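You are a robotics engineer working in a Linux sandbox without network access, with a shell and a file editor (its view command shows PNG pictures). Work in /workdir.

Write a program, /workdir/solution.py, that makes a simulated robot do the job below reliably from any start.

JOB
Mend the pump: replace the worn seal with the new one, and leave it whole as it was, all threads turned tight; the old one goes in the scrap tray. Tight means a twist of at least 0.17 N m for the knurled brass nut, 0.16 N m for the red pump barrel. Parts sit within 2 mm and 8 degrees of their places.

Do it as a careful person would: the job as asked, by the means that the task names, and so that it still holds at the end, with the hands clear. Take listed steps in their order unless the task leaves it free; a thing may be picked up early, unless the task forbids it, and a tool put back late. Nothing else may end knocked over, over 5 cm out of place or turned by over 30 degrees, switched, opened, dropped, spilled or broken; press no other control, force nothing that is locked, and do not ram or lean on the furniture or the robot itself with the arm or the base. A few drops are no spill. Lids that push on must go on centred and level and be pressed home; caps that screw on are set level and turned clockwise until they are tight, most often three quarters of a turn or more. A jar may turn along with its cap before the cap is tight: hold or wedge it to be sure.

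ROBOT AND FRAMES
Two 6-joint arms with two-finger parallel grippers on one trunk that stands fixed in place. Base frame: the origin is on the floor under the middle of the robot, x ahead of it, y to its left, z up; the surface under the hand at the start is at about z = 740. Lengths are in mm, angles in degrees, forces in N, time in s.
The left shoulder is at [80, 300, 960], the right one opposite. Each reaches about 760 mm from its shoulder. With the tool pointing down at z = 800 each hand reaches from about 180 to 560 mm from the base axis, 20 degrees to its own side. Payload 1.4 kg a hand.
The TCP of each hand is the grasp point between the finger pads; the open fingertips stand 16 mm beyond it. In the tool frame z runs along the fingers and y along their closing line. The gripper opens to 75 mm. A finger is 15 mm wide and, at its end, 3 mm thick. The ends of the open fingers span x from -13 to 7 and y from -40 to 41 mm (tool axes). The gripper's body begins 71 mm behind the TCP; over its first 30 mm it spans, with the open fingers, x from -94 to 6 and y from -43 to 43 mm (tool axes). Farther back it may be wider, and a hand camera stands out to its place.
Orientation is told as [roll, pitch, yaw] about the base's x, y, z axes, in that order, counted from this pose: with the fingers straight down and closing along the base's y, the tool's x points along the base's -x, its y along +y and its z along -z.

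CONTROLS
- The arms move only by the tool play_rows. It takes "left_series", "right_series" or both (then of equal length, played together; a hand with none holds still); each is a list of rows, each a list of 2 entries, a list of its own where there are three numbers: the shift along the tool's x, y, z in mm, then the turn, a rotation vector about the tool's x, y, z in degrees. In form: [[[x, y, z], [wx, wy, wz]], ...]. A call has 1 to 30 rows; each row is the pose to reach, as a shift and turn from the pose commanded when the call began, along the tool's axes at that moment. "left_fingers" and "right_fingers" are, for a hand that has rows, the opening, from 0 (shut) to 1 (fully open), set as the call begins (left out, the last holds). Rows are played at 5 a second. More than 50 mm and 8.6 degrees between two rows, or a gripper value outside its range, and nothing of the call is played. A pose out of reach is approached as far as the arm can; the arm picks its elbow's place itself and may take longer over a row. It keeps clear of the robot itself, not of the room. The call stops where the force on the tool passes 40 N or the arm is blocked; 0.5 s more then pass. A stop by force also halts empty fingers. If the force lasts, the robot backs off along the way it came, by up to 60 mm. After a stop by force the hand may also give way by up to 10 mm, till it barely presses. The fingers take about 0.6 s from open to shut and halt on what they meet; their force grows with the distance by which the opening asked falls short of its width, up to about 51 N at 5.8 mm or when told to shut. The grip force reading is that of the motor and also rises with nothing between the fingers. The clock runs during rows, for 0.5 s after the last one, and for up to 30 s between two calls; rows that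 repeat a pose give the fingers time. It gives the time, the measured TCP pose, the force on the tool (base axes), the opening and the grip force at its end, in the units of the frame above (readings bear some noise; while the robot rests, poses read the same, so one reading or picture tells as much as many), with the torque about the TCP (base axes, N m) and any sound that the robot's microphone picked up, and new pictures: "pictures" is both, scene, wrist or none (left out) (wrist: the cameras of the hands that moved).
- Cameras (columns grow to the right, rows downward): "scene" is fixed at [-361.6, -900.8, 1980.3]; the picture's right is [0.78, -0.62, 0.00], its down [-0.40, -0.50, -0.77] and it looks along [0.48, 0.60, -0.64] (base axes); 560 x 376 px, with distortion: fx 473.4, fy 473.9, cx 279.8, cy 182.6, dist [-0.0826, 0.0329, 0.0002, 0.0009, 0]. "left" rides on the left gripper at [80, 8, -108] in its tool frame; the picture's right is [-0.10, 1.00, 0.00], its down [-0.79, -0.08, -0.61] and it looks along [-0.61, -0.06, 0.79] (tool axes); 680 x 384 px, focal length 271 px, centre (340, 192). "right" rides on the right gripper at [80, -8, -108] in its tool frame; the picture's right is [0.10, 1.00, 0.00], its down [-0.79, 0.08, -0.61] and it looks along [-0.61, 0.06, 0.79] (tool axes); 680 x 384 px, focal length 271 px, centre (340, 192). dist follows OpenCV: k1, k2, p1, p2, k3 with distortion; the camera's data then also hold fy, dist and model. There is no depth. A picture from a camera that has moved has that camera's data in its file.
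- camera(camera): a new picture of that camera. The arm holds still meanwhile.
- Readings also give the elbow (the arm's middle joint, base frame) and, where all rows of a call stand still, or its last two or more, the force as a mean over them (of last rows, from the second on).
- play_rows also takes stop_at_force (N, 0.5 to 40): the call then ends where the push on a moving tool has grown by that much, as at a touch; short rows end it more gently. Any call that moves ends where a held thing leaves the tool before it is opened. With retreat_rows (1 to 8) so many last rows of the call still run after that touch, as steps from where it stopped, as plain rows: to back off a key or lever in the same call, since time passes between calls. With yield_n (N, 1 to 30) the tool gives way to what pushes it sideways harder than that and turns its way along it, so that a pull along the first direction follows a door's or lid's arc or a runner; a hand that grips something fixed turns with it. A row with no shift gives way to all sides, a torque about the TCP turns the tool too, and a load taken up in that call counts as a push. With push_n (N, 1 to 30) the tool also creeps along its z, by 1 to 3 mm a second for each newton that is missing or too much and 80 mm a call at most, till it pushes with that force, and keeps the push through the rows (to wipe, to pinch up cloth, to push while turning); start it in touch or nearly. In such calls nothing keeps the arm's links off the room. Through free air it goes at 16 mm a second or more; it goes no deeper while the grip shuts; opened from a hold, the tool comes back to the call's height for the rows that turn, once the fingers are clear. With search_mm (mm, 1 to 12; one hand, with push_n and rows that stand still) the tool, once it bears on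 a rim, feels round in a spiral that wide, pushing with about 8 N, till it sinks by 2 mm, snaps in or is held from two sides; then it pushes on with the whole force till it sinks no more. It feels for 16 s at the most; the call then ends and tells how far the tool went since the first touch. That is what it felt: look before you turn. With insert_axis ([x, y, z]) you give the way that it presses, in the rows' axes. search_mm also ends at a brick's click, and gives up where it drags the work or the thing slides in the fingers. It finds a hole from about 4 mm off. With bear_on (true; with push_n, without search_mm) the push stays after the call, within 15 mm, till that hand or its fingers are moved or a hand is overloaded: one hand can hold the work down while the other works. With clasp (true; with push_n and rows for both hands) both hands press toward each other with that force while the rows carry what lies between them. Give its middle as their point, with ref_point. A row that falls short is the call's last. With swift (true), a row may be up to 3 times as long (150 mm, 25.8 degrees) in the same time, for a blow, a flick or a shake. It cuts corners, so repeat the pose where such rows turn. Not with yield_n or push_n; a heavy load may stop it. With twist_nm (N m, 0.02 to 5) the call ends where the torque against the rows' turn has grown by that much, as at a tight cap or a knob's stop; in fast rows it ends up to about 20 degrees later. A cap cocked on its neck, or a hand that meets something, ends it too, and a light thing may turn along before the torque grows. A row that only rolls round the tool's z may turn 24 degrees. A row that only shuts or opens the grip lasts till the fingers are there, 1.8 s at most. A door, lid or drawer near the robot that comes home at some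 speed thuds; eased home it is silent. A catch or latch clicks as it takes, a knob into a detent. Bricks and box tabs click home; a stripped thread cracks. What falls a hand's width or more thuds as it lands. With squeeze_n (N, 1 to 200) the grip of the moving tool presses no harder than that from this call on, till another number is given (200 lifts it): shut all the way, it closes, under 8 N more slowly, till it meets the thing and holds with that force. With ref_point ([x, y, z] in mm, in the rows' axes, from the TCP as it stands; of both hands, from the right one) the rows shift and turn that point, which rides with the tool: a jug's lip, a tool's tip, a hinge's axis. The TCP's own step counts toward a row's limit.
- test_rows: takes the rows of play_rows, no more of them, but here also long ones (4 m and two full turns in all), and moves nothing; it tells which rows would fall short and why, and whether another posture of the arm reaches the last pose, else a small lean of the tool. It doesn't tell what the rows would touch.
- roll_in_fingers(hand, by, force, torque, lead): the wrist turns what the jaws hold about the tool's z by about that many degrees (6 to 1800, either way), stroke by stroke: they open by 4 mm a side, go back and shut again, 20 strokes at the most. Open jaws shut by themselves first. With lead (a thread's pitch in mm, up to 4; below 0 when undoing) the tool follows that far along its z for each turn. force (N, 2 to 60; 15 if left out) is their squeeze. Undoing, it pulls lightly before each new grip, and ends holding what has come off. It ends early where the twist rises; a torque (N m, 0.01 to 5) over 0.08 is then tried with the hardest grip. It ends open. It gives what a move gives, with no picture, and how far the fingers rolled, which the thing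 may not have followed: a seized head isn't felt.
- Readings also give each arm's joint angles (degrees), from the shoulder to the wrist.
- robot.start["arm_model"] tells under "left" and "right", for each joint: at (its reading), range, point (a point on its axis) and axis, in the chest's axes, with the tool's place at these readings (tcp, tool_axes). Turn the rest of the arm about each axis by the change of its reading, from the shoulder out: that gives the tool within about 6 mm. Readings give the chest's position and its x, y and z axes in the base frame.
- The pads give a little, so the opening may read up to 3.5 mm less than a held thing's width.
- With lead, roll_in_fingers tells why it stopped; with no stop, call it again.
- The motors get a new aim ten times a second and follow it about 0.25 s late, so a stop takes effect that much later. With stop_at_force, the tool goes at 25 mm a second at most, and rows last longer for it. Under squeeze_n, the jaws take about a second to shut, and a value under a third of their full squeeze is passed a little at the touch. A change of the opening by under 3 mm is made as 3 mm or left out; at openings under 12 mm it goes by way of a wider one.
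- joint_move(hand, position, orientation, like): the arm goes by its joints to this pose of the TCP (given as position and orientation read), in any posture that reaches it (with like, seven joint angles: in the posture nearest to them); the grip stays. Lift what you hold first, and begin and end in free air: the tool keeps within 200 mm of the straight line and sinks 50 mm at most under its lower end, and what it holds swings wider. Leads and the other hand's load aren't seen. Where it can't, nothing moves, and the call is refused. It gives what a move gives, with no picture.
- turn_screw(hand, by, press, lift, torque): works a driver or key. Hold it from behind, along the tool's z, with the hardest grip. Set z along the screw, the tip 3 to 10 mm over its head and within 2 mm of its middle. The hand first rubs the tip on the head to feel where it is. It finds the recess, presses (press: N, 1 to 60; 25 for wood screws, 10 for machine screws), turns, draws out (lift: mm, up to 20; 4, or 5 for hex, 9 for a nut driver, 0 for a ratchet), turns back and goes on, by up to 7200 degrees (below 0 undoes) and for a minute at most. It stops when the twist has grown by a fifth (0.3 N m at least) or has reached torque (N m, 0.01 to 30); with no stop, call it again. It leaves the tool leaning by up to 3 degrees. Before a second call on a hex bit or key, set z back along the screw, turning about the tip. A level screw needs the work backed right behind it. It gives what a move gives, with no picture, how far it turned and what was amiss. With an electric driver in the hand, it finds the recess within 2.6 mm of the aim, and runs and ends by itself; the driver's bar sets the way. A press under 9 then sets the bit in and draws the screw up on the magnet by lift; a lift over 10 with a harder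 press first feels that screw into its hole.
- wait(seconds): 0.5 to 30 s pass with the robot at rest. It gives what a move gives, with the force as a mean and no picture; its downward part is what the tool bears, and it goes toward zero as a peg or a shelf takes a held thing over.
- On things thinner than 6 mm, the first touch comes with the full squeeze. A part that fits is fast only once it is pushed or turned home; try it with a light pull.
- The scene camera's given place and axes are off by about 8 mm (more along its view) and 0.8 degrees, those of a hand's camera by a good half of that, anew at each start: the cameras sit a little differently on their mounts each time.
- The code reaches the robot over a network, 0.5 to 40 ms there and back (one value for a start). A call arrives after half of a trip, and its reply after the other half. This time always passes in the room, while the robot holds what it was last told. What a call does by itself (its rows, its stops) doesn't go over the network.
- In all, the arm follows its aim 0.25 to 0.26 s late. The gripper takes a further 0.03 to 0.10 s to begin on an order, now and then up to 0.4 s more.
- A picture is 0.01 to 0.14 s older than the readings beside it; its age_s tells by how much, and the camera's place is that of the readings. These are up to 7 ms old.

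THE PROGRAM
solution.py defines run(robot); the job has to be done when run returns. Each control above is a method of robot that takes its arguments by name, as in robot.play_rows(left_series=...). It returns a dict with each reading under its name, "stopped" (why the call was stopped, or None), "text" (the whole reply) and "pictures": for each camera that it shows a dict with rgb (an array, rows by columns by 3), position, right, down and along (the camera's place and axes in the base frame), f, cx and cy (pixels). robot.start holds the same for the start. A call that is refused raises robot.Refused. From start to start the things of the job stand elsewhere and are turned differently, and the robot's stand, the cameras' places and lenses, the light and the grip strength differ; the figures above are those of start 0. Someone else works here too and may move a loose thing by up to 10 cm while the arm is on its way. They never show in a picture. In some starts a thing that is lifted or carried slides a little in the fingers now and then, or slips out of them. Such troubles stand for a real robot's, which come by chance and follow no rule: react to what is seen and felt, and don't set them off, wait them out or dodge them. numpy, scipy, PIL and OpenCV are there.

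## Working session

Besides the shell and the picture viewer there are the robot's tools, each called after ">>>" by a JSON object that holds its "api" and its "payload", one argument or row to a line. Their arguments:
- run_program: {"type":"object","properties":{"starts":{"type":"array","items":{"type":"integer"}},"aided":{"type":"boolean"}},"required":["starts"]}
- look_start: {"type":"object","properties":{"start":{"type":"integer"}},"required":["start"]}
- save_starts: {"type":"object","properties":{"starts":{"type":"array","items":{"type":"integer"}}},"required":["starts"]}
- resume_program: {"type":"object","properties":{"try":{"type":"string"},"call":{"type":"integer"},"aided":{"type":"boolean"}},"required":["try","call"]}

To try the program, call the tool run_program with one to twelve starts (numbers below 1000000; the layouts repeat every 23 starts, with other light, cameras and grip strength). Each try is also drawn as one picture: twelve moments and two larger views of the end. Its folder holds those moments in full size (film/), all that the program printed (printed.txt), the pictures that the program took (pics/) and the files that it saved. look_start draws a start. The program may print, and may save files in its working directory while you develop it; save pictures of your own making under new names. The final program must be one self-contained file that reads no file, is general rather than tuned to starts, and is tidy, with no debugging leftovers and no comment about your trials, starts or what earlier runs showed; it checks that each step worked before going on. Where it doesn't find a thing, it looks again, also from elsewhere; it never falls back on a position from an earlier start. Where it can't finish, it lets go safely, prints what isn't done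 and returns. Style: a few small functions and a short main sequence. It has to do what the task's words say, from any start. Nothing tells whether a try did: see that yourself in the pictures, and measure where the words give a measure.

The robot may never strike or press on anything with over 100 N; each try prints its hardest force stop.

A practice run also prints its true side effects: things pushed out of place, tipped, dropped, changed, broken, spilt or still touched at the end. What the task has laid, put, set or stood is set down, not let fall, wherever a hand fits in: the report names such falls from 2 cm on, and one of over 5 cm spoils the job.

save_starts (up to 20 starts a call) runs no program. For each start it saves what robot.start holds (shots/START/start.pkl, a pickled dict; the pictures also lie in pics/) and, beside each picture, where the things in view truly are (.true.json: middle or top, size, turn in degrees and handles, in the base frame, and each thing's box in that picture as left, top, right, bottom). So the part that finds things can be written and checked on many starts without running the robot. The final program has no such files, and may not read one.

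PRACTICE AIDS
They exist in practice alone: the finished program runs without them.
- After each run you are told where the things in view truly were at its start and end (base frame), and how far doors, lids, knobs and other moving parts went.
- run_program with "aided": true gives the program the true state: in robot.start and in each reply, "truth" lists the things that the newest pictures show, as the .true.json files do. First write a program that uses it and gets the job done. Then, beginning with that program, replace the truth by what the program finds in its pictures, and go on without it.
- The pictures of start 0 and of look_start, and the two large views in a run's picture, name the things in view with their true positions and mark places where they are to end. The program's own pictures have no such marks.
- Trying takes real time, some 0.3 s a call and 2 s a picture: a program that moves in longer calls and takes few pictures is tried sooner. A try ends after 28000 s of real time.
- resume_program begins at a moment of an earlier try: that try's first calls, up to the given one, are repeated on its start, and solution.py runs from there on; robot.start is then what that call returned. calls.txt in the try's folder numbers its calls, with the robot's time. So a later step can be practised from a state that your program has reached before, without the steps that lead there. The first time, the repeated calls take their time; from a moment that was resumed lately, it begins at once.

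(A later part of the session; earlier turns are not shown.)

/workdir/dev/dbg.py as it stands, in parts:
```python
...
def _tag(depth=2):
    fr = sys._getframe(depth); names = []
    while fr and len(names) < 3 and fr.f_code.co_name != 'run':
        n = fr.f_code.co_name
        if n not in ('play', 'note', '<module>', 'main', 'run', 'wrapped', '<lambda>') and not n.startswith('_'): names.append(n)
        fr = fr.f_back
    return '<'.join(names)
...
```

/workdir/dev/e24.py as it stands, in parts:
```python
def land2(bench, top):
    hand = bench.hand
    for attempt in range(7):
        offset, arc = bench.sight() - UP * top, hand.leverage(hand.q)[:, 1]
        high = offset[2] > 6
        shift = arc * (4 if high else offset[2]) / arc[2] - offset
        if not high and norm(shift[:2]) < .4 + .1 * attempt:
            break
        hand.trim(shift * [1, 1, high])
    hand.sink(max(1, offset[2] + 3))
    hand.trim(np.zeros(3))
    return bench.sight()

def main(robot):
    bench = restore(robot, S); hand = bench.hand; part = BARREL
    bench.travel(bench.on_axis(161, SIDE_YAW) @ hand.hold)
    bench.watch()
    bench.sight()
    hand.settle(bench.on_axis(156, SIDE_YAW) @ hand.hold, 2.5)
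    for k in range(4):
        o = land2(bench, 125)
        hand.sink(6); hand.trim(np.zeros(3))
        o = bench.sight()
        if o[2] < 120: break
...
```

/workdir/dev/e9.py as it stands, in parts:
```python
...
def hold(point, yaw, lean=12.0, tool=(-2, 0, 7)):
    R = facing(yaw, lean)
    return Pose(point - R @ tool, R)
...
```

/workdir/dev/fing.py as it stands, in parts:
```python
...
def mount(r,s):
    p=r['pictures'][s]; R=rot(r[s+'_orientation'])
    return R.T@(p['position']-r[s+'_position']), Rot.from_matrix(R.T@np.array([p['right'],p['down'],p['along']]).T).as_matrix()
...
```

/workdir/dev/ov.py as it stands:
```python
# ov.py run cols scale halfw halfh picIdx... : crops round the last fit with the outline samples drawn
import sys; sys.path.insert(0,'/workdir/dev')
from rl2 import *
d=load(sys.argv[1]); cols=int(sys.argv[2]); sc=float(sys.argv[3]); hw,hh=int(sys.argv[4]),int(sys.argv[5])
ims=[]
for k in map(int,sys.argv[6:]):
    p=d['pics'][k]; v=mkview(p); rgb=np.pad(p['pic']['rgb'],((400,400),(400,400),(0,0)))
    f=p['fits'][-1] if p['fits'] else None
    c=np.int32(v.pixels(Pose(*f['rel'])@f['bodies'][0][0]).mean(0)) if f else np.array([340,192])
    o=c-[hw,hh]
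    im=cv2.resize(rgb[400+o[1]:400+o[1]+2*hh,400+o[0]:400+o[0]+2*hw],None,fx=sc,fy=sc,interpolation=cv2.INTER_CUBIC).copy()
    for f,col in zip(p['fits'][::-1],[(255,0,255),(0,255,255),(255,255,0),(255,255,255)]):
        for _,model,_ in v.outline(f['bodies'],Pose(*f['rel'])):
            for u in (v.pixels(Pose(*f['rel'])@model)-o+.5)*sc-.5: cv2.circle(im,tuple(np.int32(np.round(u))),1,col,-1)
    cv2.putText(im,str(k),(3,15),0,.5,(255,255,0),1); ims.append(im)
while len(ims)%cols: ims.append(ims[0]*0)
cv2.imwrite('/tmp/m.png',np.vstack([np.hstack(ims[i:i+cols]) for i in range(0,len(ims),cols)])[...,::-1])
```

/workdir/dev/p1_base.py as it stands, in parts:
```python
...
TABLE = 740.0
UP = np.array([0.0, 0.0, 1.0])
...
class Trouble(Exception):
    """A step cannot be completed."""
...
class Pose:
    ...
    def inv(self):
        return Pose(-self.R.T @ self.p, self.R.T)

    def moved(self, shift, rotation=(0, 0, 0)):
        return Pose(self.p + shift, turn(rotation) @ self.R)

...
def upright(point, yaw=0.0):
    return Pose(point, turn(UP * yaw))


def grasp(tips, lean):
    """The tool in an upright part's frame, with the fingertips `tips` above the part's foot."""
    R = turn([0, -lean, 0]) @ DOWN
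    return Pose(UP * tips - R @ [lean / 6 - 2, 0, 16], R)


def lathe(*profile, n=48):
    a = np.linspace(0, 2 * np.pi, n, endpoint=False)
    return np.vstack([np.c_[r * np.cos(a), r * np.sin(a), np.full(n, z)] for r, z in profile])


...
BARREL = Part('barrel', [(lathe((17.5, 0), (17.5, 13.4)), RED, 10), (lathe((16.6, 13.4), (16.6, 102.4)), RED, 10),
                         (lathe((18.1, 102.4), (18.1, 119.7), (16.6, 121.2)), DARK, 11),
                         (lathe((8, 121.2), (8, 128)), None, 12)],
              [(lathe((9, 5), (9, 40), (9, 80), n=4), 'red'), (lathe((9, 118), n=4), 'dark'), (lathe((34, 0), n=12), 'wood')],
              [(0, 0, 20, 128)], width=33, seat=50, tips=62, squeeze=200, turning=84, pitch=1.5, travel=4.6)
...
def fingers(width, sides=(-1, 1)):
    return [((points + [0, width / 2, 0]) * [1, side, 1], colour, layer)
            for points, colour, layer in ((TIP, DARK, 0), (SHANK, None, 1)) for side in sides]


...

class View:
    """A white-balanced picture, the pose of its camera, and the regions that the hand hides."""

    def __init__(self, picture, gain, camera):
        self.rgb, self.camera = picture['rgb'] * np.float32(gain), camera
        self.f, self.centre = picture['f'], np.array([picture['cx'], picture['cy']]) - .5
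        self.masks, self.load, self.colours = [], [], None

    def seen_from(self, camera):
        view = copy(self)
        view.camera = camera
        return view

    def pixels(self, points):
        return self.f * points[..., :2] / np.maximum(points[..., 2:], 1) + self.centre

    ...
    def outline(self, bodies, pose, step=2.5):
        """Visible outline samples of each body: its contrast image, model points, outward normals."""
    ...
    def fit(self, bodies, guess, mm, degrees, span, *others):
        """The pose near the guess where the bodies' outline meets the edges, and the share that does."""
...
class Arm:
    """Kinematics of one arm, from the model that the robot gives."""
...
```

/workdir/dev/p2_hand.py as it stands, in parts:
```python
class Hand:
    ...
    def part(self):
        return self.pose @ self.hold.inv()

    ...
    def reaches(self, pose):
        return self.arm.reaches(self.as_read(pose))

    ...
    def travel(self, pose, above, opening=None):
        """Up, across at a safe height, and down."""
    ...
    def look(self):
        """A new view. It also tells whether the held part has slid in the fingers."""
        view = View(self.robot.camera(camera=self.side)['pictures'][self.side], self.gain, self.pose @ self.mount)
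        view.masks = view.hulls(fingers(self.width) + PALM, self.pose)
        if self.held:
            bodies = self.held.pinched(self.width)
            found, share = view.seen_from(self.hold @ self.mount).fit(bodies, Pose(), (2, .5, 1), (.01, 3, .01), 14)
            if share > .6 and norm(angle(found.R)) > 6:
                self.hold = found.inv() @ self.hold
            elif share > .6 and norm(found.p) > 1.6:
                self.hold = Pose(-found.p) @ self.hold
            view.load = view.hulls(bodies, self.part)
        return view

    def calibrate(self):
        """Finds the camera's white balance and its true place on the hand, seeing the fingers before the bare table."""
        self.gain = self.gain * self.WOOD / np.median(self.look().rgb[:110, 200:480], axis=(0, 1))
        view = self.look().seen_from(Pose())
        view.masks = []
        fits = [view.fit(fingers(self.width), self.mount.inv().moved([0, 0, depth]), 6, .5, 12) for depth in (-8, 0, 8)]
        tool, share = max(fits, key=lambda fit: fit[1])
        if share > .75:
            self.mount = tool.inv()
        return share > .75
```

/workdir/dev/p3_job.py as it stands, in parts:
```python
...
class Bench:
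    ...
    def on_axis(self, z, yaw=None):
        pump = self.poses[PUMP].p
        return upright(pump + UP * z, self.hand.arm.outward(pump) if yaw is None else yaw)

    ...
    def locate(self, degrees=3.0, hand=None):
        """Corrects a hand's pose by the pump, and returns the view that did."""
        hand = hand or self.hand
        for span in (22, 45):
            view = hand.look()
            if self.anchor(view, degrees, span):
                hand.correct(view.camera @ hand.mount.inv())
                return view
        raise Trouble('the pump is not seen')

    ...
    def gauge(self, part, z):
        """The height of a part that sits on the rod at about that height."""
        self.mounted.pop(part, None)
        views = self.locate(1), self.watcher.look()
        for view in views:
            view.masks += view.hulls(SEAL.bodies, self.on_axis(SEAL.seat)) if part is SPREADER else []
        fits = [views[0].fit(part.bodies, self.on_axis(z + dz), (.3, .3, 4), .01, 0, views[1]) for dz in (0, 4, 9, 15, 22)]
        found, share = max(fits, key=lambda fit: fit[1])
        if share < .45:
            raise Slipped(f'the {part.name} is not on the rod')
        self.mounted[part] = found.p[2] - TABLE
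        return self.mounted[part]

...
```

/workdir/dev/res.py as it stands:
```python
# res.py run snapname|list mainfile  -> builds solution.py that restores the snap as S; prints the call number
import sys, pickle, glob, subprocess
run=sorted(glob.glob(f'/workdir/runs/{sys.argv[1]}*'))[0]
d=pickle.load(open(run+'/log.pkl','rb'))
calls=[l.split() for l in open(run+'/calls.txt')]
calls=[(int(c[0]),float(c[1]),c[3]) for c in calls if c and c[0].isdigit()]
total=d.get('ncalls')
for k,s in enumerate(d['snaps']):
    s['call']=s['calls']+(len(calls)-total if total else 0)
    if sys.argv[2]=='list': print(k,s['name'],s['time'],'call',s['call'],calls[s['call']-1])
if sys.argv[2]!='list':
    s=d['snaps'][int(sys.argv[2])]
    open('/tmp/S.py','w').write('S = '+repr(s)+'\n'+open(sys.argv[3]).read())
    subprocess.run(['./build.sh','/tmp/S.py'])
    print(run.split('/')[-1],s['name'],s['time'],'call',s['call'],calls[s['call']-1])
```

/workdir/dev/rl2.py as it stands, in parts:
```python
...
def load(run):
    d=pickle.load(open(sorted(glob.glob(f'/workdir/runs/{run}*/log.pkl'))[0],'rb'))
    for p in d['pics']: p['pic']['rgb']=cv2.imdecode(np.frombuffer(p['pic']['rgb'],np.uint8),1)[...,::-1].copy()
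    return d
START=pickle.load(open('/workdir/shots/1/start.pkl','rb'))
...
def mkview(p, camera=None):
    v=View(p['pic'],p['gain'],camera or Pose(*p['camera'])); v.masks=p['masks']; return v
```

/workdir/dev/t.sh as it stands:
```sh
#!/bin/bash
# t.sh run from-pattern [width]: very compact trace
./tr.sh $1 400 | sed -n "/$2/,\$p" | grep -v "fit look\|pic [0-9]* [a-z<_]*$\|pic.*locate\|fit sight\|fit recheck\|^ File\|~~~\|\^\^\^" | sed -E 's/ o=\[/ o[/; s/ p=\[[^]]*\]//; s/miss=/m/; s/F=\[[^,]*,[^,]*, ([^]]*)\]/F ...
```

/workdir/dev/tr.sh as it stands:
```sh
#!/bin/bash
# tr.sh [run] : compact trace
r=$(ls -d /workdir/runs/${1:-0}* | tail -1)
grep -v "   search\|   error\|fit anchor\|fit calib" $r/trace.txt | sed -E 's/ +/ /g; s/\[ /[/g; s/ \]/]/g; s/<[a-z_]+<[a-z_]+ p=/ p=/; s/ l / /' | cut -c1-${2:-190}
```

```bash
cd /workdir/dev && ./t.sh 032 "." 170 | grep -v "^ *pic\|fit " | awk 'NR<=40 || /SIGHT|SNAP/' | head -90
```

```text
 981.5 restore o[1.5 -28.2 9.6] m[0. 0. 0.] Fz=-4.1 Tz=-0.03 w=33.9 g=58.0
 981.5 r restore o[2.2 1.7 -1.6] m[0. 0. 0.] Fz=0.3 Tz=-0.05 w=0.0 g=44.9
 983.1 go o[-0.1 -29. 13.] m[4.4 2.3 5.1] Fz=-4.1 Tz=-0.03 w=33.9 g=57.4 part=[389.4 369.8 152.8]
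 986.7 go o[4.4 -28.7 -5.4] m[2.4 -21.9 1.2] Fz=-1.4 Tz=-0.08 w=33.9 g=58.3 part=[474.9 133.6 159.7]
 990.4 r go<watch o[0.4 -30.8 54.8] m[0.8 -3.1 -6.2] Fz=-6.1 Tz=-0.11 w=0.0 g=44.4
 SIGHT [-4.1 28.55 154.56] tilt [3.37 1.63] T 475, 130, 941.0 t4
 994.1 shiver<settle o[7. -29.4 -7.1] m[1.5 -21.3 3.3] Fz=-2.9 Tz=0.03 w=33.9 g=57.9 part=[475.7 134.6 152.7]
 997.2 shiver<settle o[7.2 -29.8 -6.9] m[2.3 -20.4 2.9] Fz=0.3 Tz=0.03 w=33.9 g=58.2 part=[475.4 133.9 153.2]
1000.4 shiver<settle o[7.1 -29.9 -6.6] m[2.5 -20.3 2.7] Fz=0.3 Tz=0.05 w=33.9 g=57.9 part=[475.3 133.7 153.3]
 SIGHT [-3.46 28.2 152.99] tilt [5.41 0.53] T 474, 128, 940.0 t6
1003.8 shiver<trim<land2 o[6.6 -28.1 -7.5] m[2.6 -22.4 -11.8] Fz=7.0 Tz=-0.06 w=33.9 g=57.5 part=[476.2 134.9 141.8]
 SIGHT [-4.1 29.14 143.71] tilt [5.15 3.37] T 476, 130, 930.0 t5
1007.2 shiver<trim<land2 o[5.1 -27.7 -8.] m[3.2 -22.8 -13.1] Fz=3.9 Tz=-0.01 w=33.9 g=57.9 part=[476. 134.9 143.5]
 SIGHT [-3.07 29.18 143.44] tilt [4.21 4.17] T 478, 130, 930.0 t5
1010.6 shiver<trim<land2 o[3.6 -27.1 -8.5] m[2.2 -23. -12.8] Fz=5.0 Tz=-0.06 w=33.9 g=57.7 part=[477.1 135.1 143.1]
 SIGHT [-1.93 29.22 143.26] tilt [3.31 5.29] T 480, 131, 930.0 t4
1014.0 shiver<trim<land2 o[2.4 -26.6 -9.4] m[1.7 -23.1 -12.8] Fz=5.5 Tz=-0.05 w=33.9 g=57.2 part=[478. 135.4 143.]
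 SIGHT [-1.09 29.28 143.26] tilt [2.34 6.18] T 482, 132, 930.0 t4
1017.3 shiver<trim<land2 o[0.5 -26. -9.3] m[0.6 -23.1 -12.9] Fz=7.8 Tz=-0.01 w=33.9 g=57.2 part=[479.2 134.9 143.]
 SIGHT [-0.06 29.41 143.12] tilt [1.17 7.19] T 483, 133, 929.0 t5
1020.7 shiver<trim<land2 o[-1.3 -25.4 -9.5] m[0.4 -23.7 -12.9] Fz=7.5 Tz=-0.04 w=33.9 g=57.7 part=[479.6 135.6 142.9]
 SIGHT [0.93 29.56 142.84] tilt [0.02 8.08] T 485, 134, 929.0 t6
1024.1 shiver<trim<land2 o[-3.3 -25. -10.] m[-0.1 -23.8 -12.5] Fz=5.0 Tz=-0.05 w=33.9 g=58.3 part=[480.5 135.7 142.2]
1025.8 sink<land2 o[-3.3 -24.8 -10.1] m[-1. 0.3 -20.8] Fz=6.4 Tz=-0.01 w=33.9 g=58.2 part=[480.7 135.7 141.9]
1029.0 shiver<trim<land2 o[-3.2 -24.9 -9.9] m[-0.6 -2.4 -1.1] Fz=2.7 Tz=-0.04 w=33.9 g=57.1 part=[481.5 138.1 142.9]
 SIGHT [1.44 30.09 144.05] tilt [-1.53 8.93] T 487, 136, 928.0 t7
1031.0 sink o[-3.3 -24.9 -10.2] m[0.2 0.4 -5.6] Fz=2.0 Tz=-0.03 w=33.9 g=57.3 part=[480. 136. 143.5]
1034.2 shiver<trim o[-3.4 -24.9 -10.] m[-0.3 -0.8 -0.4] Fz=-1.5 Tz=-0.05 w=33.9 g=57.6 part=[480.3 136.6 143.9]
 SIGHT [2.17 29.79 142.53] tilt [-1.63 9.22] T 487, 136, 928.0 t7
1035.2 relax o[-3.3 -25. -10.] m[-0.6 -1.5 -0.1] Fz=1.5 Tz=-0.04 w=33.9 g=57.7 part=[481.6 137.5 142.6]
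1037.1 go o[5.2 -33.1 -5.8] m[0. -20.7 -4.2] Fz=5.4 Tz=-0.07 w=33.9 g=57.7 part=[478.4 132.8 144.2]
 SIGHT [-1.2 28.98 143.59] tilt [4.26 0.95] T 477, 130, 930.0 t5
1040.5 shiver<trim<land2 o[4.6 -32.5 -6.8] m[0.8 -22.5 -11.9] Fz=6.0 Tz=0.0 w=33.9 g=57.9 part=[478.9 134.7 142.2]
 SIGHT [-0.21 28.89 143.32] tilt [3.65 1.58] T 479, 131, 930.0 t3
1043.9 shiver<trim<land2 o[3.2 -31.6 -7.3] m[0.6 -23.1 -12.8] Fz=7.7 Tz=-0.04 w=33.9 g=57.5 part=[479.2 135.1 143.]
 SIGHT [0.75 28.76 142.9] tilt [2.36 2.53] T 480, 132, 930.0 t2
1047.3 shiver<trim<land2 o[1.6 -31.1 -7.6] m[-0.7 -22.5 -12.7] Fz=6.0 Tz=-0.04 w=33.9 g=57.6 part=[480.8 134.5 142.8]
 SIGHT [1.89 28.82 142.89] tilt [1.41 3.11] T 482, 133, 929.0 t1
1050.7 shiver<trim<land2 o[-0. -30.2 -8.] m[-1.2 -23. -12.2] Fz=5.1 Tz=0.0 w=33.9 g=57.4 part=[481.6 135. 142.2]
 SIGHT [2.89 28.78 142.57] tilt [0.18 4.01] T 484, 134, 929.0 t2
 SIGHT [4.02 28.88 142.13] tilt [-1.11 4.93] T 485, 135, 929.0 t3
 SIGHT [4.93 29.06 141.89] tilt [-2.69 5.78] T 487, 136, 928.0 t5
 SIGHT [6.08 29.19 141.38] tilt [-4.28 6.88] T 489, 138, 927.0 t7
 SIGHT [5.13 29.55 143.41] tilt [-4.42 6.88] T 489, 138, 927.0 t7
 SIGHT [2.96 28.94 143.85] tilt [3.66 0.22] T 481, 130, 930.0 t5
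 SIGHT [4.31 28.63 143.21] tilt [2.95 0.66] T 482, 131, 930.0 t3
 SIGHT [5.45 28.36 142.85] tilt [2.05 1.5] T 484, 132, 929.0 t2
 SIGHT [6.24 28.19 142.72] tilt [0.75 2.32] T 485, 133, 929.0 t1
 SIGHT [7.08 28.3 142.63] tilt [0.03 2.89] T 487, 134, 929.0 t1
 SIGHT [8.07 28.36 142.2] tilt [-1.47 4.01] T 489, 135, 928.0 t3
 SIGHT [8.89 28.37 141.82] tilt [-3.16 5.25] T 491, 136, 928.0 t5
 SIGHT [9.9 28.2 141.19] tilt [-4.91 6.25] T 492, 137, 927.0 t7
 SIGHT [9.84 28.34 141.17] tilt [-5.04 6.32] T 493, 137, 927.0 t7
 SIGHT [5.97 28.62 144.52] tilt [5.3 -0.27] T 483, 130, 930.0 t5
 SIGHT [7.08 28.34 143.65] tilt [3.48 0.53] T 485, 130, 930.0 t4
 SIGHT [8.27 27.87 143.22] tilt [2.08 1.34] T 486, 131, 930.0 t2
 SIGHT [9.25 27.54 142.67] tilt [0.69 2.19] T 488, 132, 929.0 t0
 SIGHT [9.98 27.64 142.6] tilt [-0.29 2.61] T 489, 133, 929.0 t1
 SIGHT [10.89 27.71 142.32] tilt [-1.71 3.38] T 491, 134, 928.0 t3
 SIGHT [11.76 27.48 141.53] tilt [-3.49 4.32] T 492, 136, 927.0 t5
 SIGHT [12.52 27.5 141.37] tilt [-4.82 5.29] T 494, 137, 927.0 t7
 SIGHT [12.68 27.36 141.37] tilt [-4.89 5.24] T 494, 137, 927.0 t7
==== SNAP in seal 1147.7
 SIGHT [35.12 26.75 142.39] tilt [2.33 -7.7] T 495, 130, 929.0 t8
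 SIGHT [47.72 28.3 144.6] tilt [2.6 -11.3] T 502, 130, 927.0 t14
```

```bash
cd /workdir/dev && sed -n 1,30p ../runs/032_start1/trace.txt | sed -E 's/ +/ /g' | cut -c1-210; ./tr.sh 031 220 | sed -n '/SNAP put_on barrel/,/SNAP slip_on/p' | tail -14; python ov.py 032 2 1.3 250 150 4 5
```

```text
 981.5 l restore p=[383.9 366.3 858.7] o=[ 1.5 -28.2 9.6] miss=[0. 0. 0.] F=[-0.2, -1.4, -4.1] Tz=-0.03 w=33.9 g=58.0
 981.5 r restore p=[ 303.3 -353.6 956.5] o=[ 2.2 1.7 -1.6] miss=[0. 0. 0.] F=[4.4, 0.2, 0.3] Tz=-0.05 w=0.0 g=44.9
 983.1 l go<travel<travel p=[385.5 369. 970.3] o=[ -0.1 -29. 13. ] miss=[4.4 2.3 5.1] F=[-2.3, -0.8, -4.1] Tz=-0.03 w=33.9 g=57.4 part=[389.4 369.8 152.8]
 986.7 l go<travel<travel p=[471. 128.5 977. ] o=[ 4.4 -28.7 -5.4] miss=[ 2.4 -21.9 1.2] F=[-5.7, 7.7, -1.4] Tz=-0.08 w=33.9 g=58.3 part=[474.9 133.6 159.7]
 990.4 r go<watch p=[522. -67.6 956.6] o=[ 0.4 -30.8 54.8] miss=[ 0.8 -3.1 -6.2] F=[-14.2, -5.5, -6.1] Tz=-0.11 w=0.0 g=44.4
 pic 0 locate<watch
 fit anchor 0.91 d [ 0.62 -0.83 -0. ] [ 0.17 0.08 -0.04]
 error [ 4.06 -1.4 0.77] [-1.56 -1.82 1.91] true [521.16 -66.1 957.17]
 pic 1 locate<watch
 fit anchor 0.91 d [-0.15 -0.23 0.09] [-0.04 0.01 -0.06]
 error [ 4.36 -1.25 0.58] [-1.52 -1.83 1.97] true [521.46 -65.95 956.98]
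 fit look 0.64 d [-1.03 -0.48 -4.78] [-0. -0.21 0. ]
 pic 2 locate<sight hold [37.45 -0.48 73.24] [ 0. -30.14 0. ] part [473.7 133.47 154.97] truth ([475.0, 130.0, 941.0], 41.0, 4)
 fit anchor 0.88 d [-0.89 -4.08 -1. ] [-0.7 0.49 0.88]
 error [-0.56 5.3 3.52] [ 0.57 -1.44 -0.42] true [470.29 129.8 978.27]
 pic 3 sight
 fit sight 0.57 d [ 0.93 -1.02 -1.74] [-1.31 1. -0. ]
 SIGHT [ -4.1 28.55 154.56] tilt [3.37 1.63] hold [37.38 -1.57 75.17] truth ([475.0, 130.0, 941.0], 41.0, 4)
 994.1 l shiver<settle p=[470.6 127.6 976.2] o=[ 7. -29.4 -7.1] miss=[ 1.5 -21.3 3.3] F=[-5.0, 4.6, -2.9] Tz=0.03 w=33.9 g=57.9 part=[475.7 134.6 152.7]
 997.2 l shiver<settle p=[469.8 126.7 976.6] o=[ 7.2 -29.8 -6.9] miss=[ 2.3 -20.4 2.9] F=[0.3, 2.9, 0.3] Tz=0.03 w=33.9 g=58.2 part=[475.4 133.9 153.2]
1000.4 l shiver<settle p=[469.6 126.6 976.8] o=[ 7.1 -29.9 -6.6] miss=[ 2.5 -20.3 2.7] F=[1.7, 2.1, 0.3] Tz=0.05 w=33.9 g=57.9 part=[475.3 133.7 153.3]
 fit look 0.7 d [-0.49 0.2 0.94] [ 0. -0.89 0. ]
 pic 4 locate<sight<land2 hold [37.38 -1.57 75.17] [ 1.37 -31.04 -0.27] part [475.27 133.68 153.35] truth ([474.0, 128.0, 940.0], 42.0, 6)
 fit anchor 0.91 d [-0.11 -0.49 0.81] [-0.12 0.03 0.11]
 error [-0.52 5.3 2.75] [ 0.7 -1.47 -0.53] true [469.66 126.6 976.06]
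 pic 5 sight<land2
 fit sight 0.57 d [-0.06 0.49 0.39] [ 0.49 -0.19 -0. ]
 SIGHT [ -3.46 28.2 152.99] tilt [5.41 0.53] hold [37.29 -1.04 74.83] truth ([474.0, 128.0, 940.0], 42.0, 6)
1003.8 l shiver<trim<land2 p=[473. 127.7 965.1] o=[ 6.6 -28.1 -7.5] miss=[ 2.6 -22.4 -11.8] F=[-2.1, 4.7, 7.0] Tz=-0.06 w=33.9 g=57.5 part=[476.2 134.9 141.8]
 fit look 0.76 d [-2.13 0.3 1.23] [0. 0.08 0. ]
 968.2 go p=[385.9 371.2 833.2] o=[0. -29.5 13.] miss=[3.6 -0.1 1.1] F=[-0.4, 1.3, 3.2] Tz=-0.08 w=53.4 g=0.1
 pic 19 recheck<pick<put_on
 fit recheck 0.91 d [0.44 -1.44 -0.16] [0.24 -0.76 0.]
 971.4 shiver p=[387.9 369.5 816.1] o=[0. -29.9 13.3] miss=[2.2 0.2 0.] F=[0.3, 0.4, 0.1] Tz=-0.03 w=53.4 g=0.0
 974.6 shiver p=[387.5 369.2 814.9] o=[-0.1 -29.7 12.9] miss=[2.5 0.5 1.3] F=[0.2, -1.0, -2.1] Tz=0.03 w=53.4 g=0.2
 977.7 shiver p=[390. 368.9 817.] o=[-0.1 -30.1 12.8] miss=[-0. 0.8 -0.8] F=[-4.4, -1.0, 0.1] Tz=-0.02 w=53.4 g=0.1
 pic 20 recheck<pick<put_on
 fit recheck 0.87 d [-0.02 1.57 -0.01] [0.42 -1.2 0.]
 979.0 pick<put_on p=[390.1 368.7 817.] o=[-0.2 -30.1 12.8] miss=[-0.1 1. -0.8] F=[-0.7, 0.1, -0.1] Tz=0.02 w=33.9 g=28.5
 979.9 grip p=[390.1 368.7 817.] o=[-0.2 -30.1 12.8] miss=[-0.1 1. -0.8] F=[-1.1, -0.1, 1.1] Tz=0.01 w=33.5 g=56.5
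 981.5 go p=[384.6 369.2 861.9] o=[-0.1 -29.1 13.] miss=[5.3 2.1 4.3] F=[-0.3, -0.6, -4.5] Tz=0.0 w=33.5 g=56.4 part=[388.6 370. 44.4]
 fit look 0.8 d [0.85 0.34 -0.25] [0. -1.91 0.]
 pic 21 pick<put_on hold [34.15 0. 69.62] [0. -30.14 0.] part [388.64 369.98 44.42] truth ([388.0, 366.0, 848.0], 61.0, 1)
==== SNAP slip_on barrel 981.5
```

View /tmp/m.png

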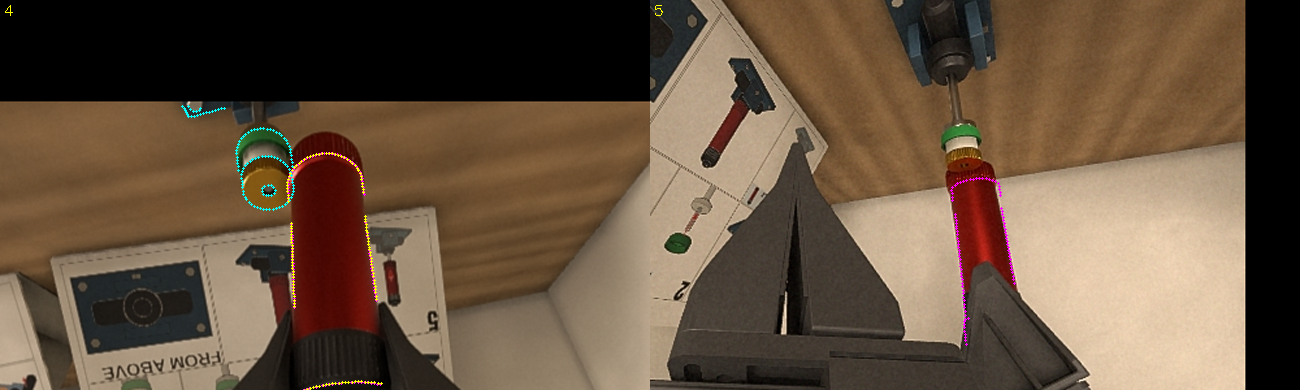

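```bash
cd /workdir/dev; cat rl2.py; cat > /tmp/t.py <<'EOF'
import sys; sys.path.insert(0,'/workdir/dev')
from rl2 import *
for run,ks in (('032',(2,4,6,20)),('031',(21,24,26,30,32,33))):
  d=load(run)
  for k in ks:
    p=d['pics'][k]
    if not p['held']: continue
    v=mkview(p); v.load=[]; hold=Pose(*p['hold']); mount=Pose(*p['mount'])
    out=[]
    for dz in (0,-5,-10,-15,-20,-25,5):
        f,s=v.seen_from(hold@mount).fit(BARREL.bodies,Pose(UP*dz),(2,.5,1),(.01,3,.01),14)
        out.append(f'{s:.2f}@{f.p[0]:.0f},{f.p[2]:.1f}')
    print(run,k,*out)
EOF
python /tmp/t.py
```

```text
import sys, pickle, glob, importlib.util
import numpy as np, cv2
np.set_printoptions(suppress=True, linewidth=220)
ns={}
exec(''.join(open('/workdir/dev/'+f).read() for f in ('p1_base.py','p2_hand.py','p3_job.py')), globals())
def load(run):
    d=pickle.load(open(sorted(glob.glob(f'/workdir/runs/{run}*/log.pkl'))[0],'rb'))
    for p in d['pics']: p['pic']['rgb']=cv2.imdecode(np.frombuffer(p['pic']['rgb'],np.uint8),1)[...,::-1].copy()
    return d
START=pickle.load(open('/workdir/shots/1/start.pkl','rb'))
def plot(panels, T=None, W=1250, H=165, out='/tmp/m.png'):
    """panels: list of (label, [(t, y), ...])"""
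    cols=[(200,80,0),(0,0,220),(0,150,0),(150,0,150)]
    T=T or (min(np.min(t) for _,c in panels for t,_ in c),max(np.max(t) for _,c in panels for t,_ in c))
    ims=[]
    for label,curves in panels:
        im=np.full((H,W,3),255,np.uint8); lo=min(np.min(y) for _,y in curves); hi=max(np.max(y) for _,y in curves)+1e-6
        step=[s for s in (.05,.1,.2,.5,1,2,5,10,20,50,100) if (hi-lo)/s<8][0]
        Y=lambda y:H-8-(np.array(y)-lo)/(hi-lo)*(H-16)
        for g in np.arange(np.ceil(lo/step)*step,hi,step):
            cv2.line(im,(45,int(Y(g))),(W,int(Y(g))),(220,220,220)); cv2.putText(im,f'{g:.1f}',(0,int(Y(g))+4),0,.38,(0,0,0))
        for (t,y),c in zip(curves,cols):
            pts=np.int32(np.c_[50+(np.array(t)-T[0])/(T[1]-T[0])*(W-60),Y(y)]); cv2.polylines(im,[pts],False,c,1,cv2.LINE_AA)
            for p in pts: cv2.circle(im,tuple(p),2,c,-1)
        cv2.putText(im,str(label),(55,14),0,.5,(0,0,0)); im[-1]=0; ims.append(im)
    cv2.imwrite(out,np.vstack(ims))
def joints(d,t0=0,t1=1e9):
    arm=Arm(START,'left'); T,QA,QR=[],[],[]
    for e in d['log']:
        r=e['r']
        if t0<=r['time']<=t1 and e['side']=='left':
            q=np.array(r['left_joint angles'])[arm.used]
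            read=Pose(r['left_position'],Rotation.from_euler('xyz',r['left_orientation'],degrees=True).as_matrix()@DOWN)
            T.append(r['time']); QA.append(arm.angles(Pose(*e['aim']),q)); QR.append(arm.angles(read,q))
    return np.array(T),np.array(QA),np.array(QR)
def mkview(p, camera=None):
    v=View(p['pic'],p['gain'],camera or Pose(*p['camera'])); v.masks=p['masks']; return v
032 2 0.64@-1,-4.8 0.63@-1,-5.0 0.44@-3,-15.9 0.63@1,-20.0 0.60@3,-22.1 0.62@3,-22.2 0.49@-2,9.7
032 4 0.70@-0,0.9 0.59@-1,-11.0 0.66@1,-13.6 0.79@3,-15.7 0.78@3,-15.8 0.74@3,-15.9 0.67@-1,2.1
032 6 0.76@-2,1.2 0.67@-3,-11.1 0.73@-2,-12.0 0.87@1,-15.7 0.87@1,-15.8 0.87@1,-15.8 0.74@-2,1.3
032 20 0.71@-0,0.2 0.74@0,-13.3 0.71@-1,-12.6 0.95@3,-17.0 0.94@3,-17.1 0.94@4,-17.2 0.71@-0,0.4
031 21 0.80@1,-0.3 0.81@1,-0.3 0.79@1,-0.4 0.36@6,-7.2 0.35@-2,-15.3 0.35@-3,-18.6 0.78@1,-0.2
031 24 0.79@0,-0.1 0.80@0,-0.2 0.77@1,-0.2 0.45@6,-8.3 0.44@5,-16.8 0.39@8,-19.6 0.80@0,-0.1
031 26 0.82@-0,0.4 0.81@-0,0.3 0.81@-0,0.3 0.49@-0,-10.3 0.49@-0,-10.5 0.43@4,-14.8 0.83@-0,0.4
031 30 0.87@-0,0.9 0.87@-0,0.8 0.87@-0,0.8 0.43@5,-5.6 0.42@-1,-17.7 0.39@0,-19.3 0.86@-0,0.9
031 32 0.86@-1,1.5 0.88@-1,1.5 0.60@2,-0.9 0.45@4,-3.8 0.44@-0,-14.3 0.38@2,-21.0 0.86@-1,1.6
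031 33 0.84@-1,0.2 0.86@-1,0.1 0.85@-1,-0.0 0.44@4,-5.9 0.44@-5,-13.1 0.45@0,-21.2 0.81@-1,0.2
```

```bash
cd /workdir/dev && python - <<'EOF'
import re
s=open('p2_hand.py').read()
s=s.replace("""            found, share = view.seen_from(self.hold @ self.mount).fit(bodies, Pose(), (2, .5, 1), (.01, 3, .01), 14)
""","""            near, slides = view.seen_from(self.hold @ self.mount), (0, -9, -18, -27) if self.held is BARREL else (0,)
            found, share = best(near.fit(bodies, Pose(UP * z), (2, .5, 1), (.01, 3, .01), 14) for z in slides)
""")
s=s.replace("""        fits = [view.fit(fingers(self.width), self.mount.inv().moved([0, 0, depth]), 6, .5, 12) for depth in (-8, 0, 8)]
        tool, share = max(fits, key=lambda fit: fit[1])
""","""        tool, share = best(view.fit(fingers(self.width), self.mount.inv().moved(UP * z), 6, .5, 12) for z in (-8, 0, 8))
""")
open('p2_hand.py','w').write(s)
s=open('p1_base.py').read()
s=s.replace("""class View:
""","""def best(fits):
    return max(fits, key=lambda fit: fit[1])


class View:
""")
open('p1_base.py','w').write(s)
s=open('p3_job.py').read()
s=s.replace("""        fits = [views[0].fit(part.bodies, self.on_axis(z + dz), (.3, .3, 4), .01, 0, views[1]) for dz in (0, 4, 9, 15, 22)]
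        found, share = max(fits, key=lambda fit: fit[1])
""","""        found, share = best(views[0].fit(part.bodies, self.on_axis(z + dz), (.3, .3, 4), .01, 0, views[1])
                            for dz in (0, 4, 9, 15, 22))
""")
open('p3_job.py','w').write(s)
s=open('dbg.py').read()
s=s.replace("'wrapped', '<lambda>')","'wrapped', '<lambda>', '<genexpr>', 'best')")
open('dbg.py','w').write(s)
s=open('e24.py').read()
s=s.replace("    bench.travel(bench.on_axis(161","    hand.look()\n    bench.travel(bench.on_axis(161")
s=s.replace("""        if not high and norm""","""        if norm(offset[:2]) > 12: raise Trouble('stuck')
        if not high and norm""")
open('e24.py','w').write(s)
EOF
python res.py 031 2 e24.py
```

```text
031_start1 slip_on barrel 981.5 call 571 (571, 981.5, 'camera')
```

>>> {"api": "resume_program", "payload": {
  "try": "031_start1",
  "call": 571,
  "aided": true
}}

```text
start 1: the program ran to its end; ended at 1074 s after 77 calls; force stops 0; side effects: pp barrel is still touched; picture: runs/033_start1/film.png
truly, at the start (base frame, mm): new seal middle [538.0, 7.0, 745.0], turned -40.0 degrees; red pump barrel middle [477.0, 105.0, 854.0], turned -90.0 degrees; scrap top [358.0, -49.0, 744.0], turned 162.0 degrees; brush wheel middle [437.0, -290.0, 756.0], turned -75.0 degrees; front orange clip middle [432.0, -433.0, 776.0], turned to 80.0 degrees (shut 0.0, open 80.0); brush wheel middle [517.0, -300.0, 756.0], turned -84.0 degrees; paddle wheel middle [512.0, -235.0, 756.0], turned -100.0 degrees; black handle middle [470.0, -180.0, 751.0], turned -86.0 degrees; blue cleaner tub middle [461.0, -425.0, 764.0], turned -90.0 degrees; back orange clip middle [512.0, -433.0, 776.0], turned to 80.0 degrees (shut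 0.0, open 80.0); yellow sponge middle [437.0, -550.0, 767.0], turned -76.0 degrees; scrap tray middle [358.0, -49.0, 751.0], turned 162.0 degrees; leaflet middle [726.0, -425.0, 873.0], turned -90.0 degrees; clear cleaner lid middle [517.0, -615.0, 758.0], turned -87.0 degrees; leaflet middle [739.0, 32.0, 873.0], turned -96.0 degrees
truly, at the end (base frame, mm): new seal middle [477.0, 105.0, 860.0], turned -27.0 degrees; red pump barrel middle [470.0, 103.0, 928.0], turned 42.0 degrees; black handle middle [470.0, -180.0, 751.0], turned -86.0 degrees; paddle wheel middle [512.0, -235.0, 756.0], turned -100.0 degrees; scrap tray middle [358.0, -49.0, 751.0], turned 162.0 degrees; leaflet middle [739.0, 32.0, 873.0], turned -96.0 degrees; brush wheel middle [517.0, -300.0, 756.0], turned -84.0 degrees; brush wheel middle [437.0, -290.0, 756.0], turned -75.0 degrees; blue cleaner tub middle [461.0, -425.0, 764.0], turned -90.0 degrees; leaflet middle [726.0, -425.0, 873.0], turned -90.0 degrees
truly, parts that move: front orange clip turns from 0 (shut) to 80 (open) degrees: 80 at the start, 80 to 80 on the way, 80 at the end; back orange clip turns from 0 (shut) to 80 (open) degrees: 80 at the start, 80 to 80 on the way, 80 at the end
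side = self.locate(1), self.watcher.look()
                 ~~~~~~~~~~~^^^
  File "solution.py", line 563, in locate
    raise Trouble('the pump is not seen')
<run_path>.Trouble: the pump is not seen

real 173 cpu 8 pics 45 last in seal
```

```bash
cd /workdir/dev && ./t.sh 033 "." 170 | grep -v "^ *pic\|fit " | head -70
```

```text
 981.5 restore o[1.5 -28.2 9.6] m[0. 0. 0.] Fz=-4.4 Tz=-0.01 w=33.9 g=57.7
 981.5 r restore o[2.2 1.7 -1.6] m[0. 0. 0.] Fz=-0.1 Tz=-0.06 w=0.0 g=44.5
 983.4 go o[-0.1 -29. 13.] m[4.1 2.1 4.9] Fz=-4.4 Tz=0.0 w=33.9 g=58.1 part=[389. 368.9 153.1]
 986.9 go o[4.3 -28.9 -5.5] m[2.5 -21.1 2.1] Fz=-3.0 Tz=-0.09 w=33.9 g=57.8 part=[474.9 132.9 158.9]
 990.5 r go<watch o[0.3 -30.9 55.1] m[0.6 -3.8 -6.6] Fz=-4.5 Tz=-0.08 w=0.0 g=44.7
 SIGHT [0.86 29.36 141.28] tilt [3.39 -1.81] T 476, 130, 945.0 t4
 994.3 shiver<settle o[1.2 -27.4 -5.7] m[-0.1 -0.8 3.1] Fz=-3.1 Tz=-0.02 w=33.9 g=58.0 part=[477.7 107.2 152.9]
 997.4 shiver<settle o[1.1 -28.1 -5.7] m[-0.2 -0. 0.9] Fz=-0.7 Tz=0.02 w=33.9 g=57.6 part=[479. 106.1 155.1]
 SIGHT [-0.71 -4.34 152.53] tilt [0.17 0.13] T 477, 101, 959.0 t1
1000.9 shiver<trim<land2 o[3. -24.3 -5.9] m[0.9 -0.1 3.1] Fz=-2.2 Tz=-0.05 w=33.9 g=57.6 part=[476.7 106.5 125.8]
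 SIGHT [4.31 1.69 128.5] tilt [1.17 5.38] T 478, 103, 932.0 t4
1004.5 shiver<trim<land2 o[1. -21.9 -5.8] m[-2.7 0.3 0.2] Fz=1.4 Tz=-0.04 w=33.9 g=57.8 part=[483.2 105.5 128.3]
 SIGHT [4.01 3.44 127.67] tilt [-0.73 4.82] T 478, 102, 932.0 t4
1008.0 shiver<trim<land2 o[-0.8 -22.2 -5.] m[-2.3 -1.8 1.] Fz=-2.8 Tz=0.02 w=33.9 g=58.3 part=[482.3 108.7 126.7]
 SIGHT [0.07 4.73 136.9] tilt [-0.79 2.15] T 479, 102, 932.0 t4
1011.5 shiver<trim<land2 o[-0.9 -21.7 -4.9] m[0.9 -4. -6.] Fz=3.0 Tz=0.03 w=33.9 g=58.1 part=[478.8 110.7 135.]
 SIGHT [0.74 3.76 133.46] tilt [-0.4 1.88] T 479, 102, 930.0 t4
1015.1 shiver<trim<land2 o[-1.1 -21.6 -4.3] m[0. -3.5 -4.9] Fz=5.4 Tz=0.03 w=33.9 g=57.4 part=[480.1 109.7 133.9]
 SIGHT [0.18 4.09 133.67] tilt [-1.36 3.02] T 479, 102, 930.0 t4
1018.7 shiver<trim<land2 o[-1.6 -21.8 -4.4] m[0.4 -2.6 -4.3] Fz=0.4 Tz=0.0 w=33.9 g=57.9 part=[479.7 109. 133.3]
 SIGHT [5.21 4.27 123.86] tilt [-2.49 3.] T 480, 101, 930.0 t4
1022.3 shiver<trim<land2 o[-3.1 -21.6 -4.3] m[-3.3 -2.9 -0.7] Fz=0.5 Tz=0.04 w=33.9 g=57.8 part=[482.8 109.9 124.7]
1024.0 sink<land2 o[-3.1 -21.6 -4.3] m[0.2 0.5 -1.5] Fz=1.9 Tz=-0.03 w=33.9 g=58.1 part=[482.6 109.4 124.3]
1027.2 shiver<trim<land2 o[-3.2 -21.7 -4.2] m[-0.9 -1. -0.3] Fz=0.9 Tz=-0.01 w=33.9 g=57.5 part=[483.7 110.2 124.6]
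 SIGHT [6.1 2.7 121.36] tilt [-3. 3.16] T 481, 102, 930.0 t5
1029.3 sink o[-3.1 -21.7 -4.1] m[-0.1 0.2 -5.4] Fz=2.9 Tz=-0.01 w=33.9 g=57.6 part=[484.8 108.7 120.7]
1032.5 shiver<trim o[-3.2 -21.8 -3.9] m[-0.4 -1. -0.7] Fz=1.3 Tz=0.02 w=33.9 g=57.5 part=[485.4 109.5 121.4]
 SIGHT [2.01 3.95 129.95] tilt [-2.68 2.5] T 481, 102, 930.0 t5
1033.7 relax o[-2.9 -21.9 -3.7] m[-0.5 -0.9 0.2] Fz=-1.0 Tz=-0.05 w=33.9 g=56.9 part=[481.3 111.1 129.7]
1034.8 go o[0.8 -23.4 -4.9] m[-2.1 -3.2 7.6] Fz=-2.2 Tz=-0.06 w=33.9 g=58.3 part=[479.7 110.4 132.5]
 SIGHT [0.66 7.75 136.69] tilt [0.04 1.28] T 478, 100, 932.0 t4
1038.4 shiver<trim<land2 o[-0.6 -22.2 -4.8] m[-0.1 -5.2 -3.8] Fz=2.0 Tz=0.01 w=33.9 g=57.7 part=[479.8 112.2 133.]
 SIGHT [9.86 2.54 115.61] tilt [-0.37 4.73] T 479, 99, 930.0 t4
1042.0 shiver<trim<land2 o[-0.8 -22.4 -4.8] m[-8.5 -1.6 -0.5] Fz=-0.1 Tz=0.03 w=33.9 g=57.8 part=[488.5 108.8 116.3]
 SIGHT [6.18 3.81 121.54] tilt [-0.72 4.8] T 480, 100, 930.0 t4
1045.6 shiver<trim<land2 o[-0.9 -22.3 -4.3] m[-4.4 -2.7 -0.] Fz=2.6 Tz=-0.01 w=33.9 g=57.0 part=[484.1 110.2 121.7]
 SIGHT [4.88 4.61 124.06] tilt [-0.82 5.33] T 479, 100, 930.0 t4
1049.2 shiver<trim<land2 o[-1.2 -21.9 -4.1] m[-3.7 -3.6 -0.1] Fz=2.9 Tz=0.04 w=33.9 g=58.0 part=[483.4 111. 124.3]
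 SIGHT [8.32 2.14 116.25] tilt [-1.09 5.44] T 479, 101, 930.0 t4
1052.7 shiver<trim<land2 o[-1.2 -21.6 -3.8] m[-6.6 -1.8 -0.5] Fz=0.3 Tz=0.02 w=33.9 g=57.7 part=[486. 109.5 116.8]
 SIGHT [7.54 3.36 115.9] tilt [-1.28 5.59] T 479, 102, 930.0 t5
1056.3 shiver<trim<land2 o[-1.7 -21.5 -3.6] m[-6.5 -1.9 0.4] Fz=-1.3 Tz=0.01 w=33.9 g=57.5 part=[485.6 109.5 115.6]
 SIGHT [9.87 0.73 112.28] tilt [-0.93 5.57] T 479, 103, 930.0 t5
1059.8 shiver<trim<land2 o[-1.2 -20.8 -3.] m[-9.4 -1.1 -0.5] Fz=2.1 Tz=0.02 w=33.9 g=57.3 part=[489. 108.3 112.7]
1061.6 sink<land2 o[-1.2 -20.7 -3.1] m[0.5 0.9 -0.3] Fz=-0.8 Tz=-0.03 w=33.9 g=57.7 part=[488.3 107.4 112.]
1064.8 shiver<trim<land2 o[-1.3 -20.8 -2.8] m[-0.8 -1.1 -0.4] Fz=1.4 Tz=-0.01 w=33.9 g=56.8 part=[489.3 108.3 112.4]
 SIGHT [14.22 -1.12 103.03] tilt [-1.51 6.69] T 479, 104, 930.0 t5
1066.9 sink o[-1.5 -20.3 -3.] m[-0.1 0.6 -5.5] Fz=-0.1 Tz=-0.03 w=33.9 g=56.8 part=[492.8 104.6 102.4]
1070.0 shiver<trim o[-1.6 -20.3 -2.7] m[-0.3 -0.9 -0.7] Fz=0.4 Tz=-0.05 w=33.9 g=57.7 part=[493. 105.3 103.2]
 SIGHT [12.92 -0.72 104.03] tilt [-1.43 6.45] T 479, 104, 930.0 t5
==== SNAP in seal 1070.0
1071.8 go o[0.1 -29.2 -4.1] m[-11.2 0. -2.] Fz=1.4 Tz=-0.03 w=33.9 g=57.8 part=[493.6 105.4 102.1]
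 SIGHT [18.53 -1.72 99.34] tilt [-0.52 -2.05] T 471, 103, 929.0 t4
1073.3 go o[-0.4 -30.9 -3.6] m[-12.8 1.3 -16.8] Fz=6.7 Tz=0.03 w=33.9 g=57.8 part=[498. 103.2 97.2]
Traceback (most recent call last):
<run_path>.Trouble: the pump is not seen
```

```bash
cd /workdir/dev && sed -n 3,7p ../runs/033_start1/trace.txt | sed -E 's/ +/ /g' | cut -c1-210; cat > full.py <<'EOF'
# full.py run cols scale picIdx... : whole pictures with the last two fits drawn
import sys; sys.path.insert(0,'/workdir/dev')
from rl2 import *
d=load(sys.argv[1]); cols=int(sys.argv[2]); sc=float(sys.argv[3]); ims=[]
for k in map(int,sys.argv[4:]):
    p=d['pics'][k]; v=mkview(p)
    im=cv2.resize(p['pic']['rgb'],None,fx=sc,fy=sc,interpolation=cv2.INTER_AREA if sc<1 else cv2.INTER_CUBIC).copy()
    for f,col in zip(p['fits'][::-1],[(255,0,255),(0,255,255)]):
        for _,model,_ in v.outline(f['bodies'],Pose(*f['rel'])):
            for u in (v.pixels(Pose(*f['rel'])@model)+.5)*sc-.5: cv2.circle(im,tuple(np.int32(np.round(u))),1 if sc>1 else 0,col,-1)
    cv2.putText(im,str(k),(3,15),0,.5,(255,255,0),1); ims.append(im)
while len(ims)%cols: ims.append(ims[0]*0)
cv2.imwrite('/tmp/m.png',np.vstack([np.hstack(ims[i:i+cols]) for i in range(0,len(ims),cols)])[...,::-1])
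EOF
python full.py 033 2 .9 0 5 7 8
```

```text
 fit look 0.69 d [-0.84 -0.81 -4.96] [-0. -0.34 0. ]
 fit look 0.6 d [-3.1 -0.95 -6.97] [-0. 3.12 0. ]
 fit look 0.66 d [ 2.64 -0.9 -3.99] [-0.01 -3.41 -0. ]
 fit look 0.65 d [ 2.83 -0.89 4.7 ] [-0.01 -3.24 -0. ]
 pic 0 hold [37.37 -0.81 73.49] [ 0. -30.14 0. ] part [387.62 368.47 38.67] truth ([387.0, 365.0, 826.0], 57.0, 2)
```

View /tmp/m.png

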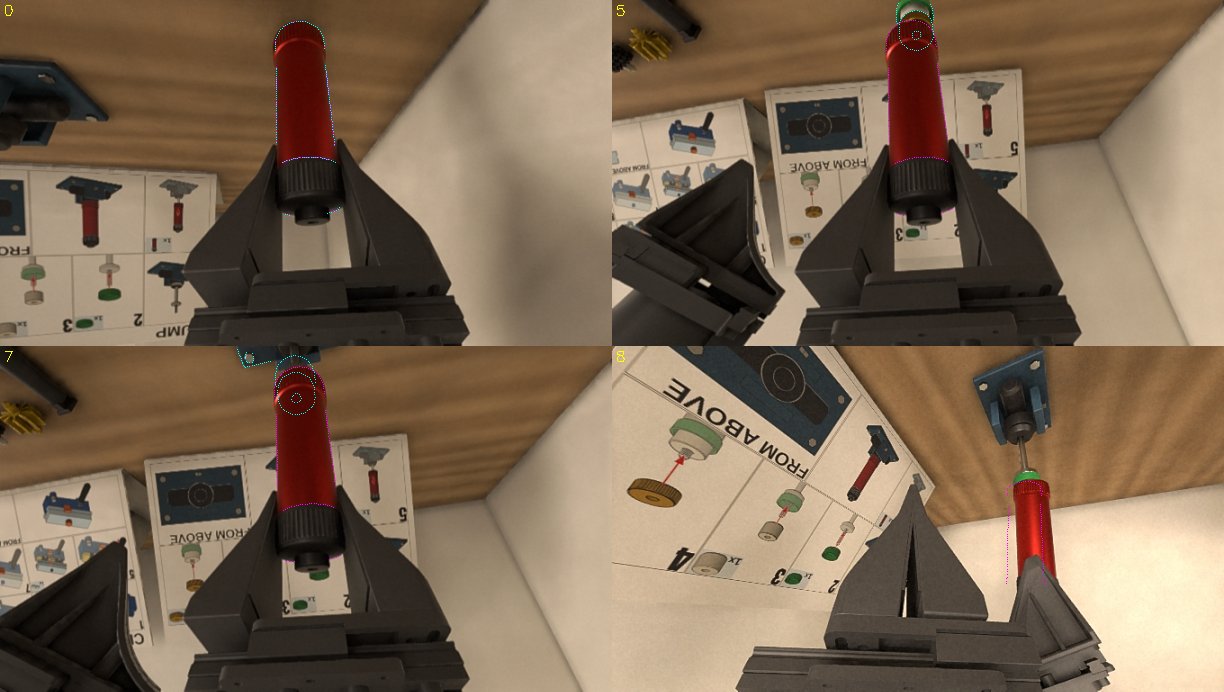

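```bash
cd /workdir/dev && cat > /tmp/t.py <<'EOF'
import sys; sys.path.insert(0,'/workdir/dev')
from rl2 import *
arm=Arm(START,'left'); print(arm.limits.tolist())
for P in ((477,55),(477,105),(477,205),(527,155)):
  for tips in (50,62,72):
    out=[]
    for lean in (15,18,21,24,27,30):
        zs=[z for z in range(50,230,4) if arm.reaches(upright((*P,TABLE+z),-5)@grasp(tips,lean))]
        out.append(f'{lean}:{zs and max(zs)}')
    print(P,tips,*out)
for lean in (15,21,24,30):
  for tips in (45,50,55,62):
    g=grasp(tips,lean); top=g.inv()@np.r_[lathe((18,121)),lathe((8,128))]; print(lean,tips,'top z in tool',top[:,2].min().round(1),end='; ')
  print()
EOF
python /tmp/t.py
```

```text
[[-148.0, 173.0], [-88.0, 118.0], [2.0, 175.0], [-88.0, 88.0], [2.0, 178.0], [-118.0, 118.0]]
(477, 55) 50 15:166 18:186 21:206 24:226 27:226 30:226
(477, 55) 62 15:154 18:174 21:194 24:214 27:226 30:226
(477, 55) 72 15:142 18:166 21:186 24:202 27:222 30:226
(477, 105) 50 15:194 18:214 21:226 24:226 27:226 30:226
(477, 105) 62 15:182 18:202 21:222 24:226 27:226 30:226
(477, 105) 72 15:174 18:190 21:210 24:226 27:226 30:226
(477, 205) 50 15:226 18:226 21:226 24:226 27:226 30:226
(477, 205) 62 15:214 18:226 21:226 24:226 27:226 30:226
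(477, 205) 72 15:202 18:222 21:226 24:226 27:226 30:226
(527, 155) 50 15:162 18:186 21:206 24:226 27:226 30:226
(527, 155) 62 15:150 18:174 21:194 24:214 27:226 30:226
(527, 155) 72 15:142 18:162 21:186 24:206 27:226 30:226
15 45 top z in tool -66.2; 15 50 top z in tool -61.4; 15 55 top z in tool -56.6; 15 62 top z in tool -49.8; 
21 45 top z in tool -64.4; 21 50 top z in tool -59.7; 21 55 top z in tool -55.0; 21 62 top z in tool -48.5; 
24 45 top z in tool -63.1; 24 50 top z in tool -58.5; 24 55 top z in tool -53.9; 24 62 top z in tool -47.5; 
30 45 top z in tool -59.9; 30 50 top z in tool -55.5; 30 55 top z in tool -51.2; 30 62 top z in tool -45.2; 
```

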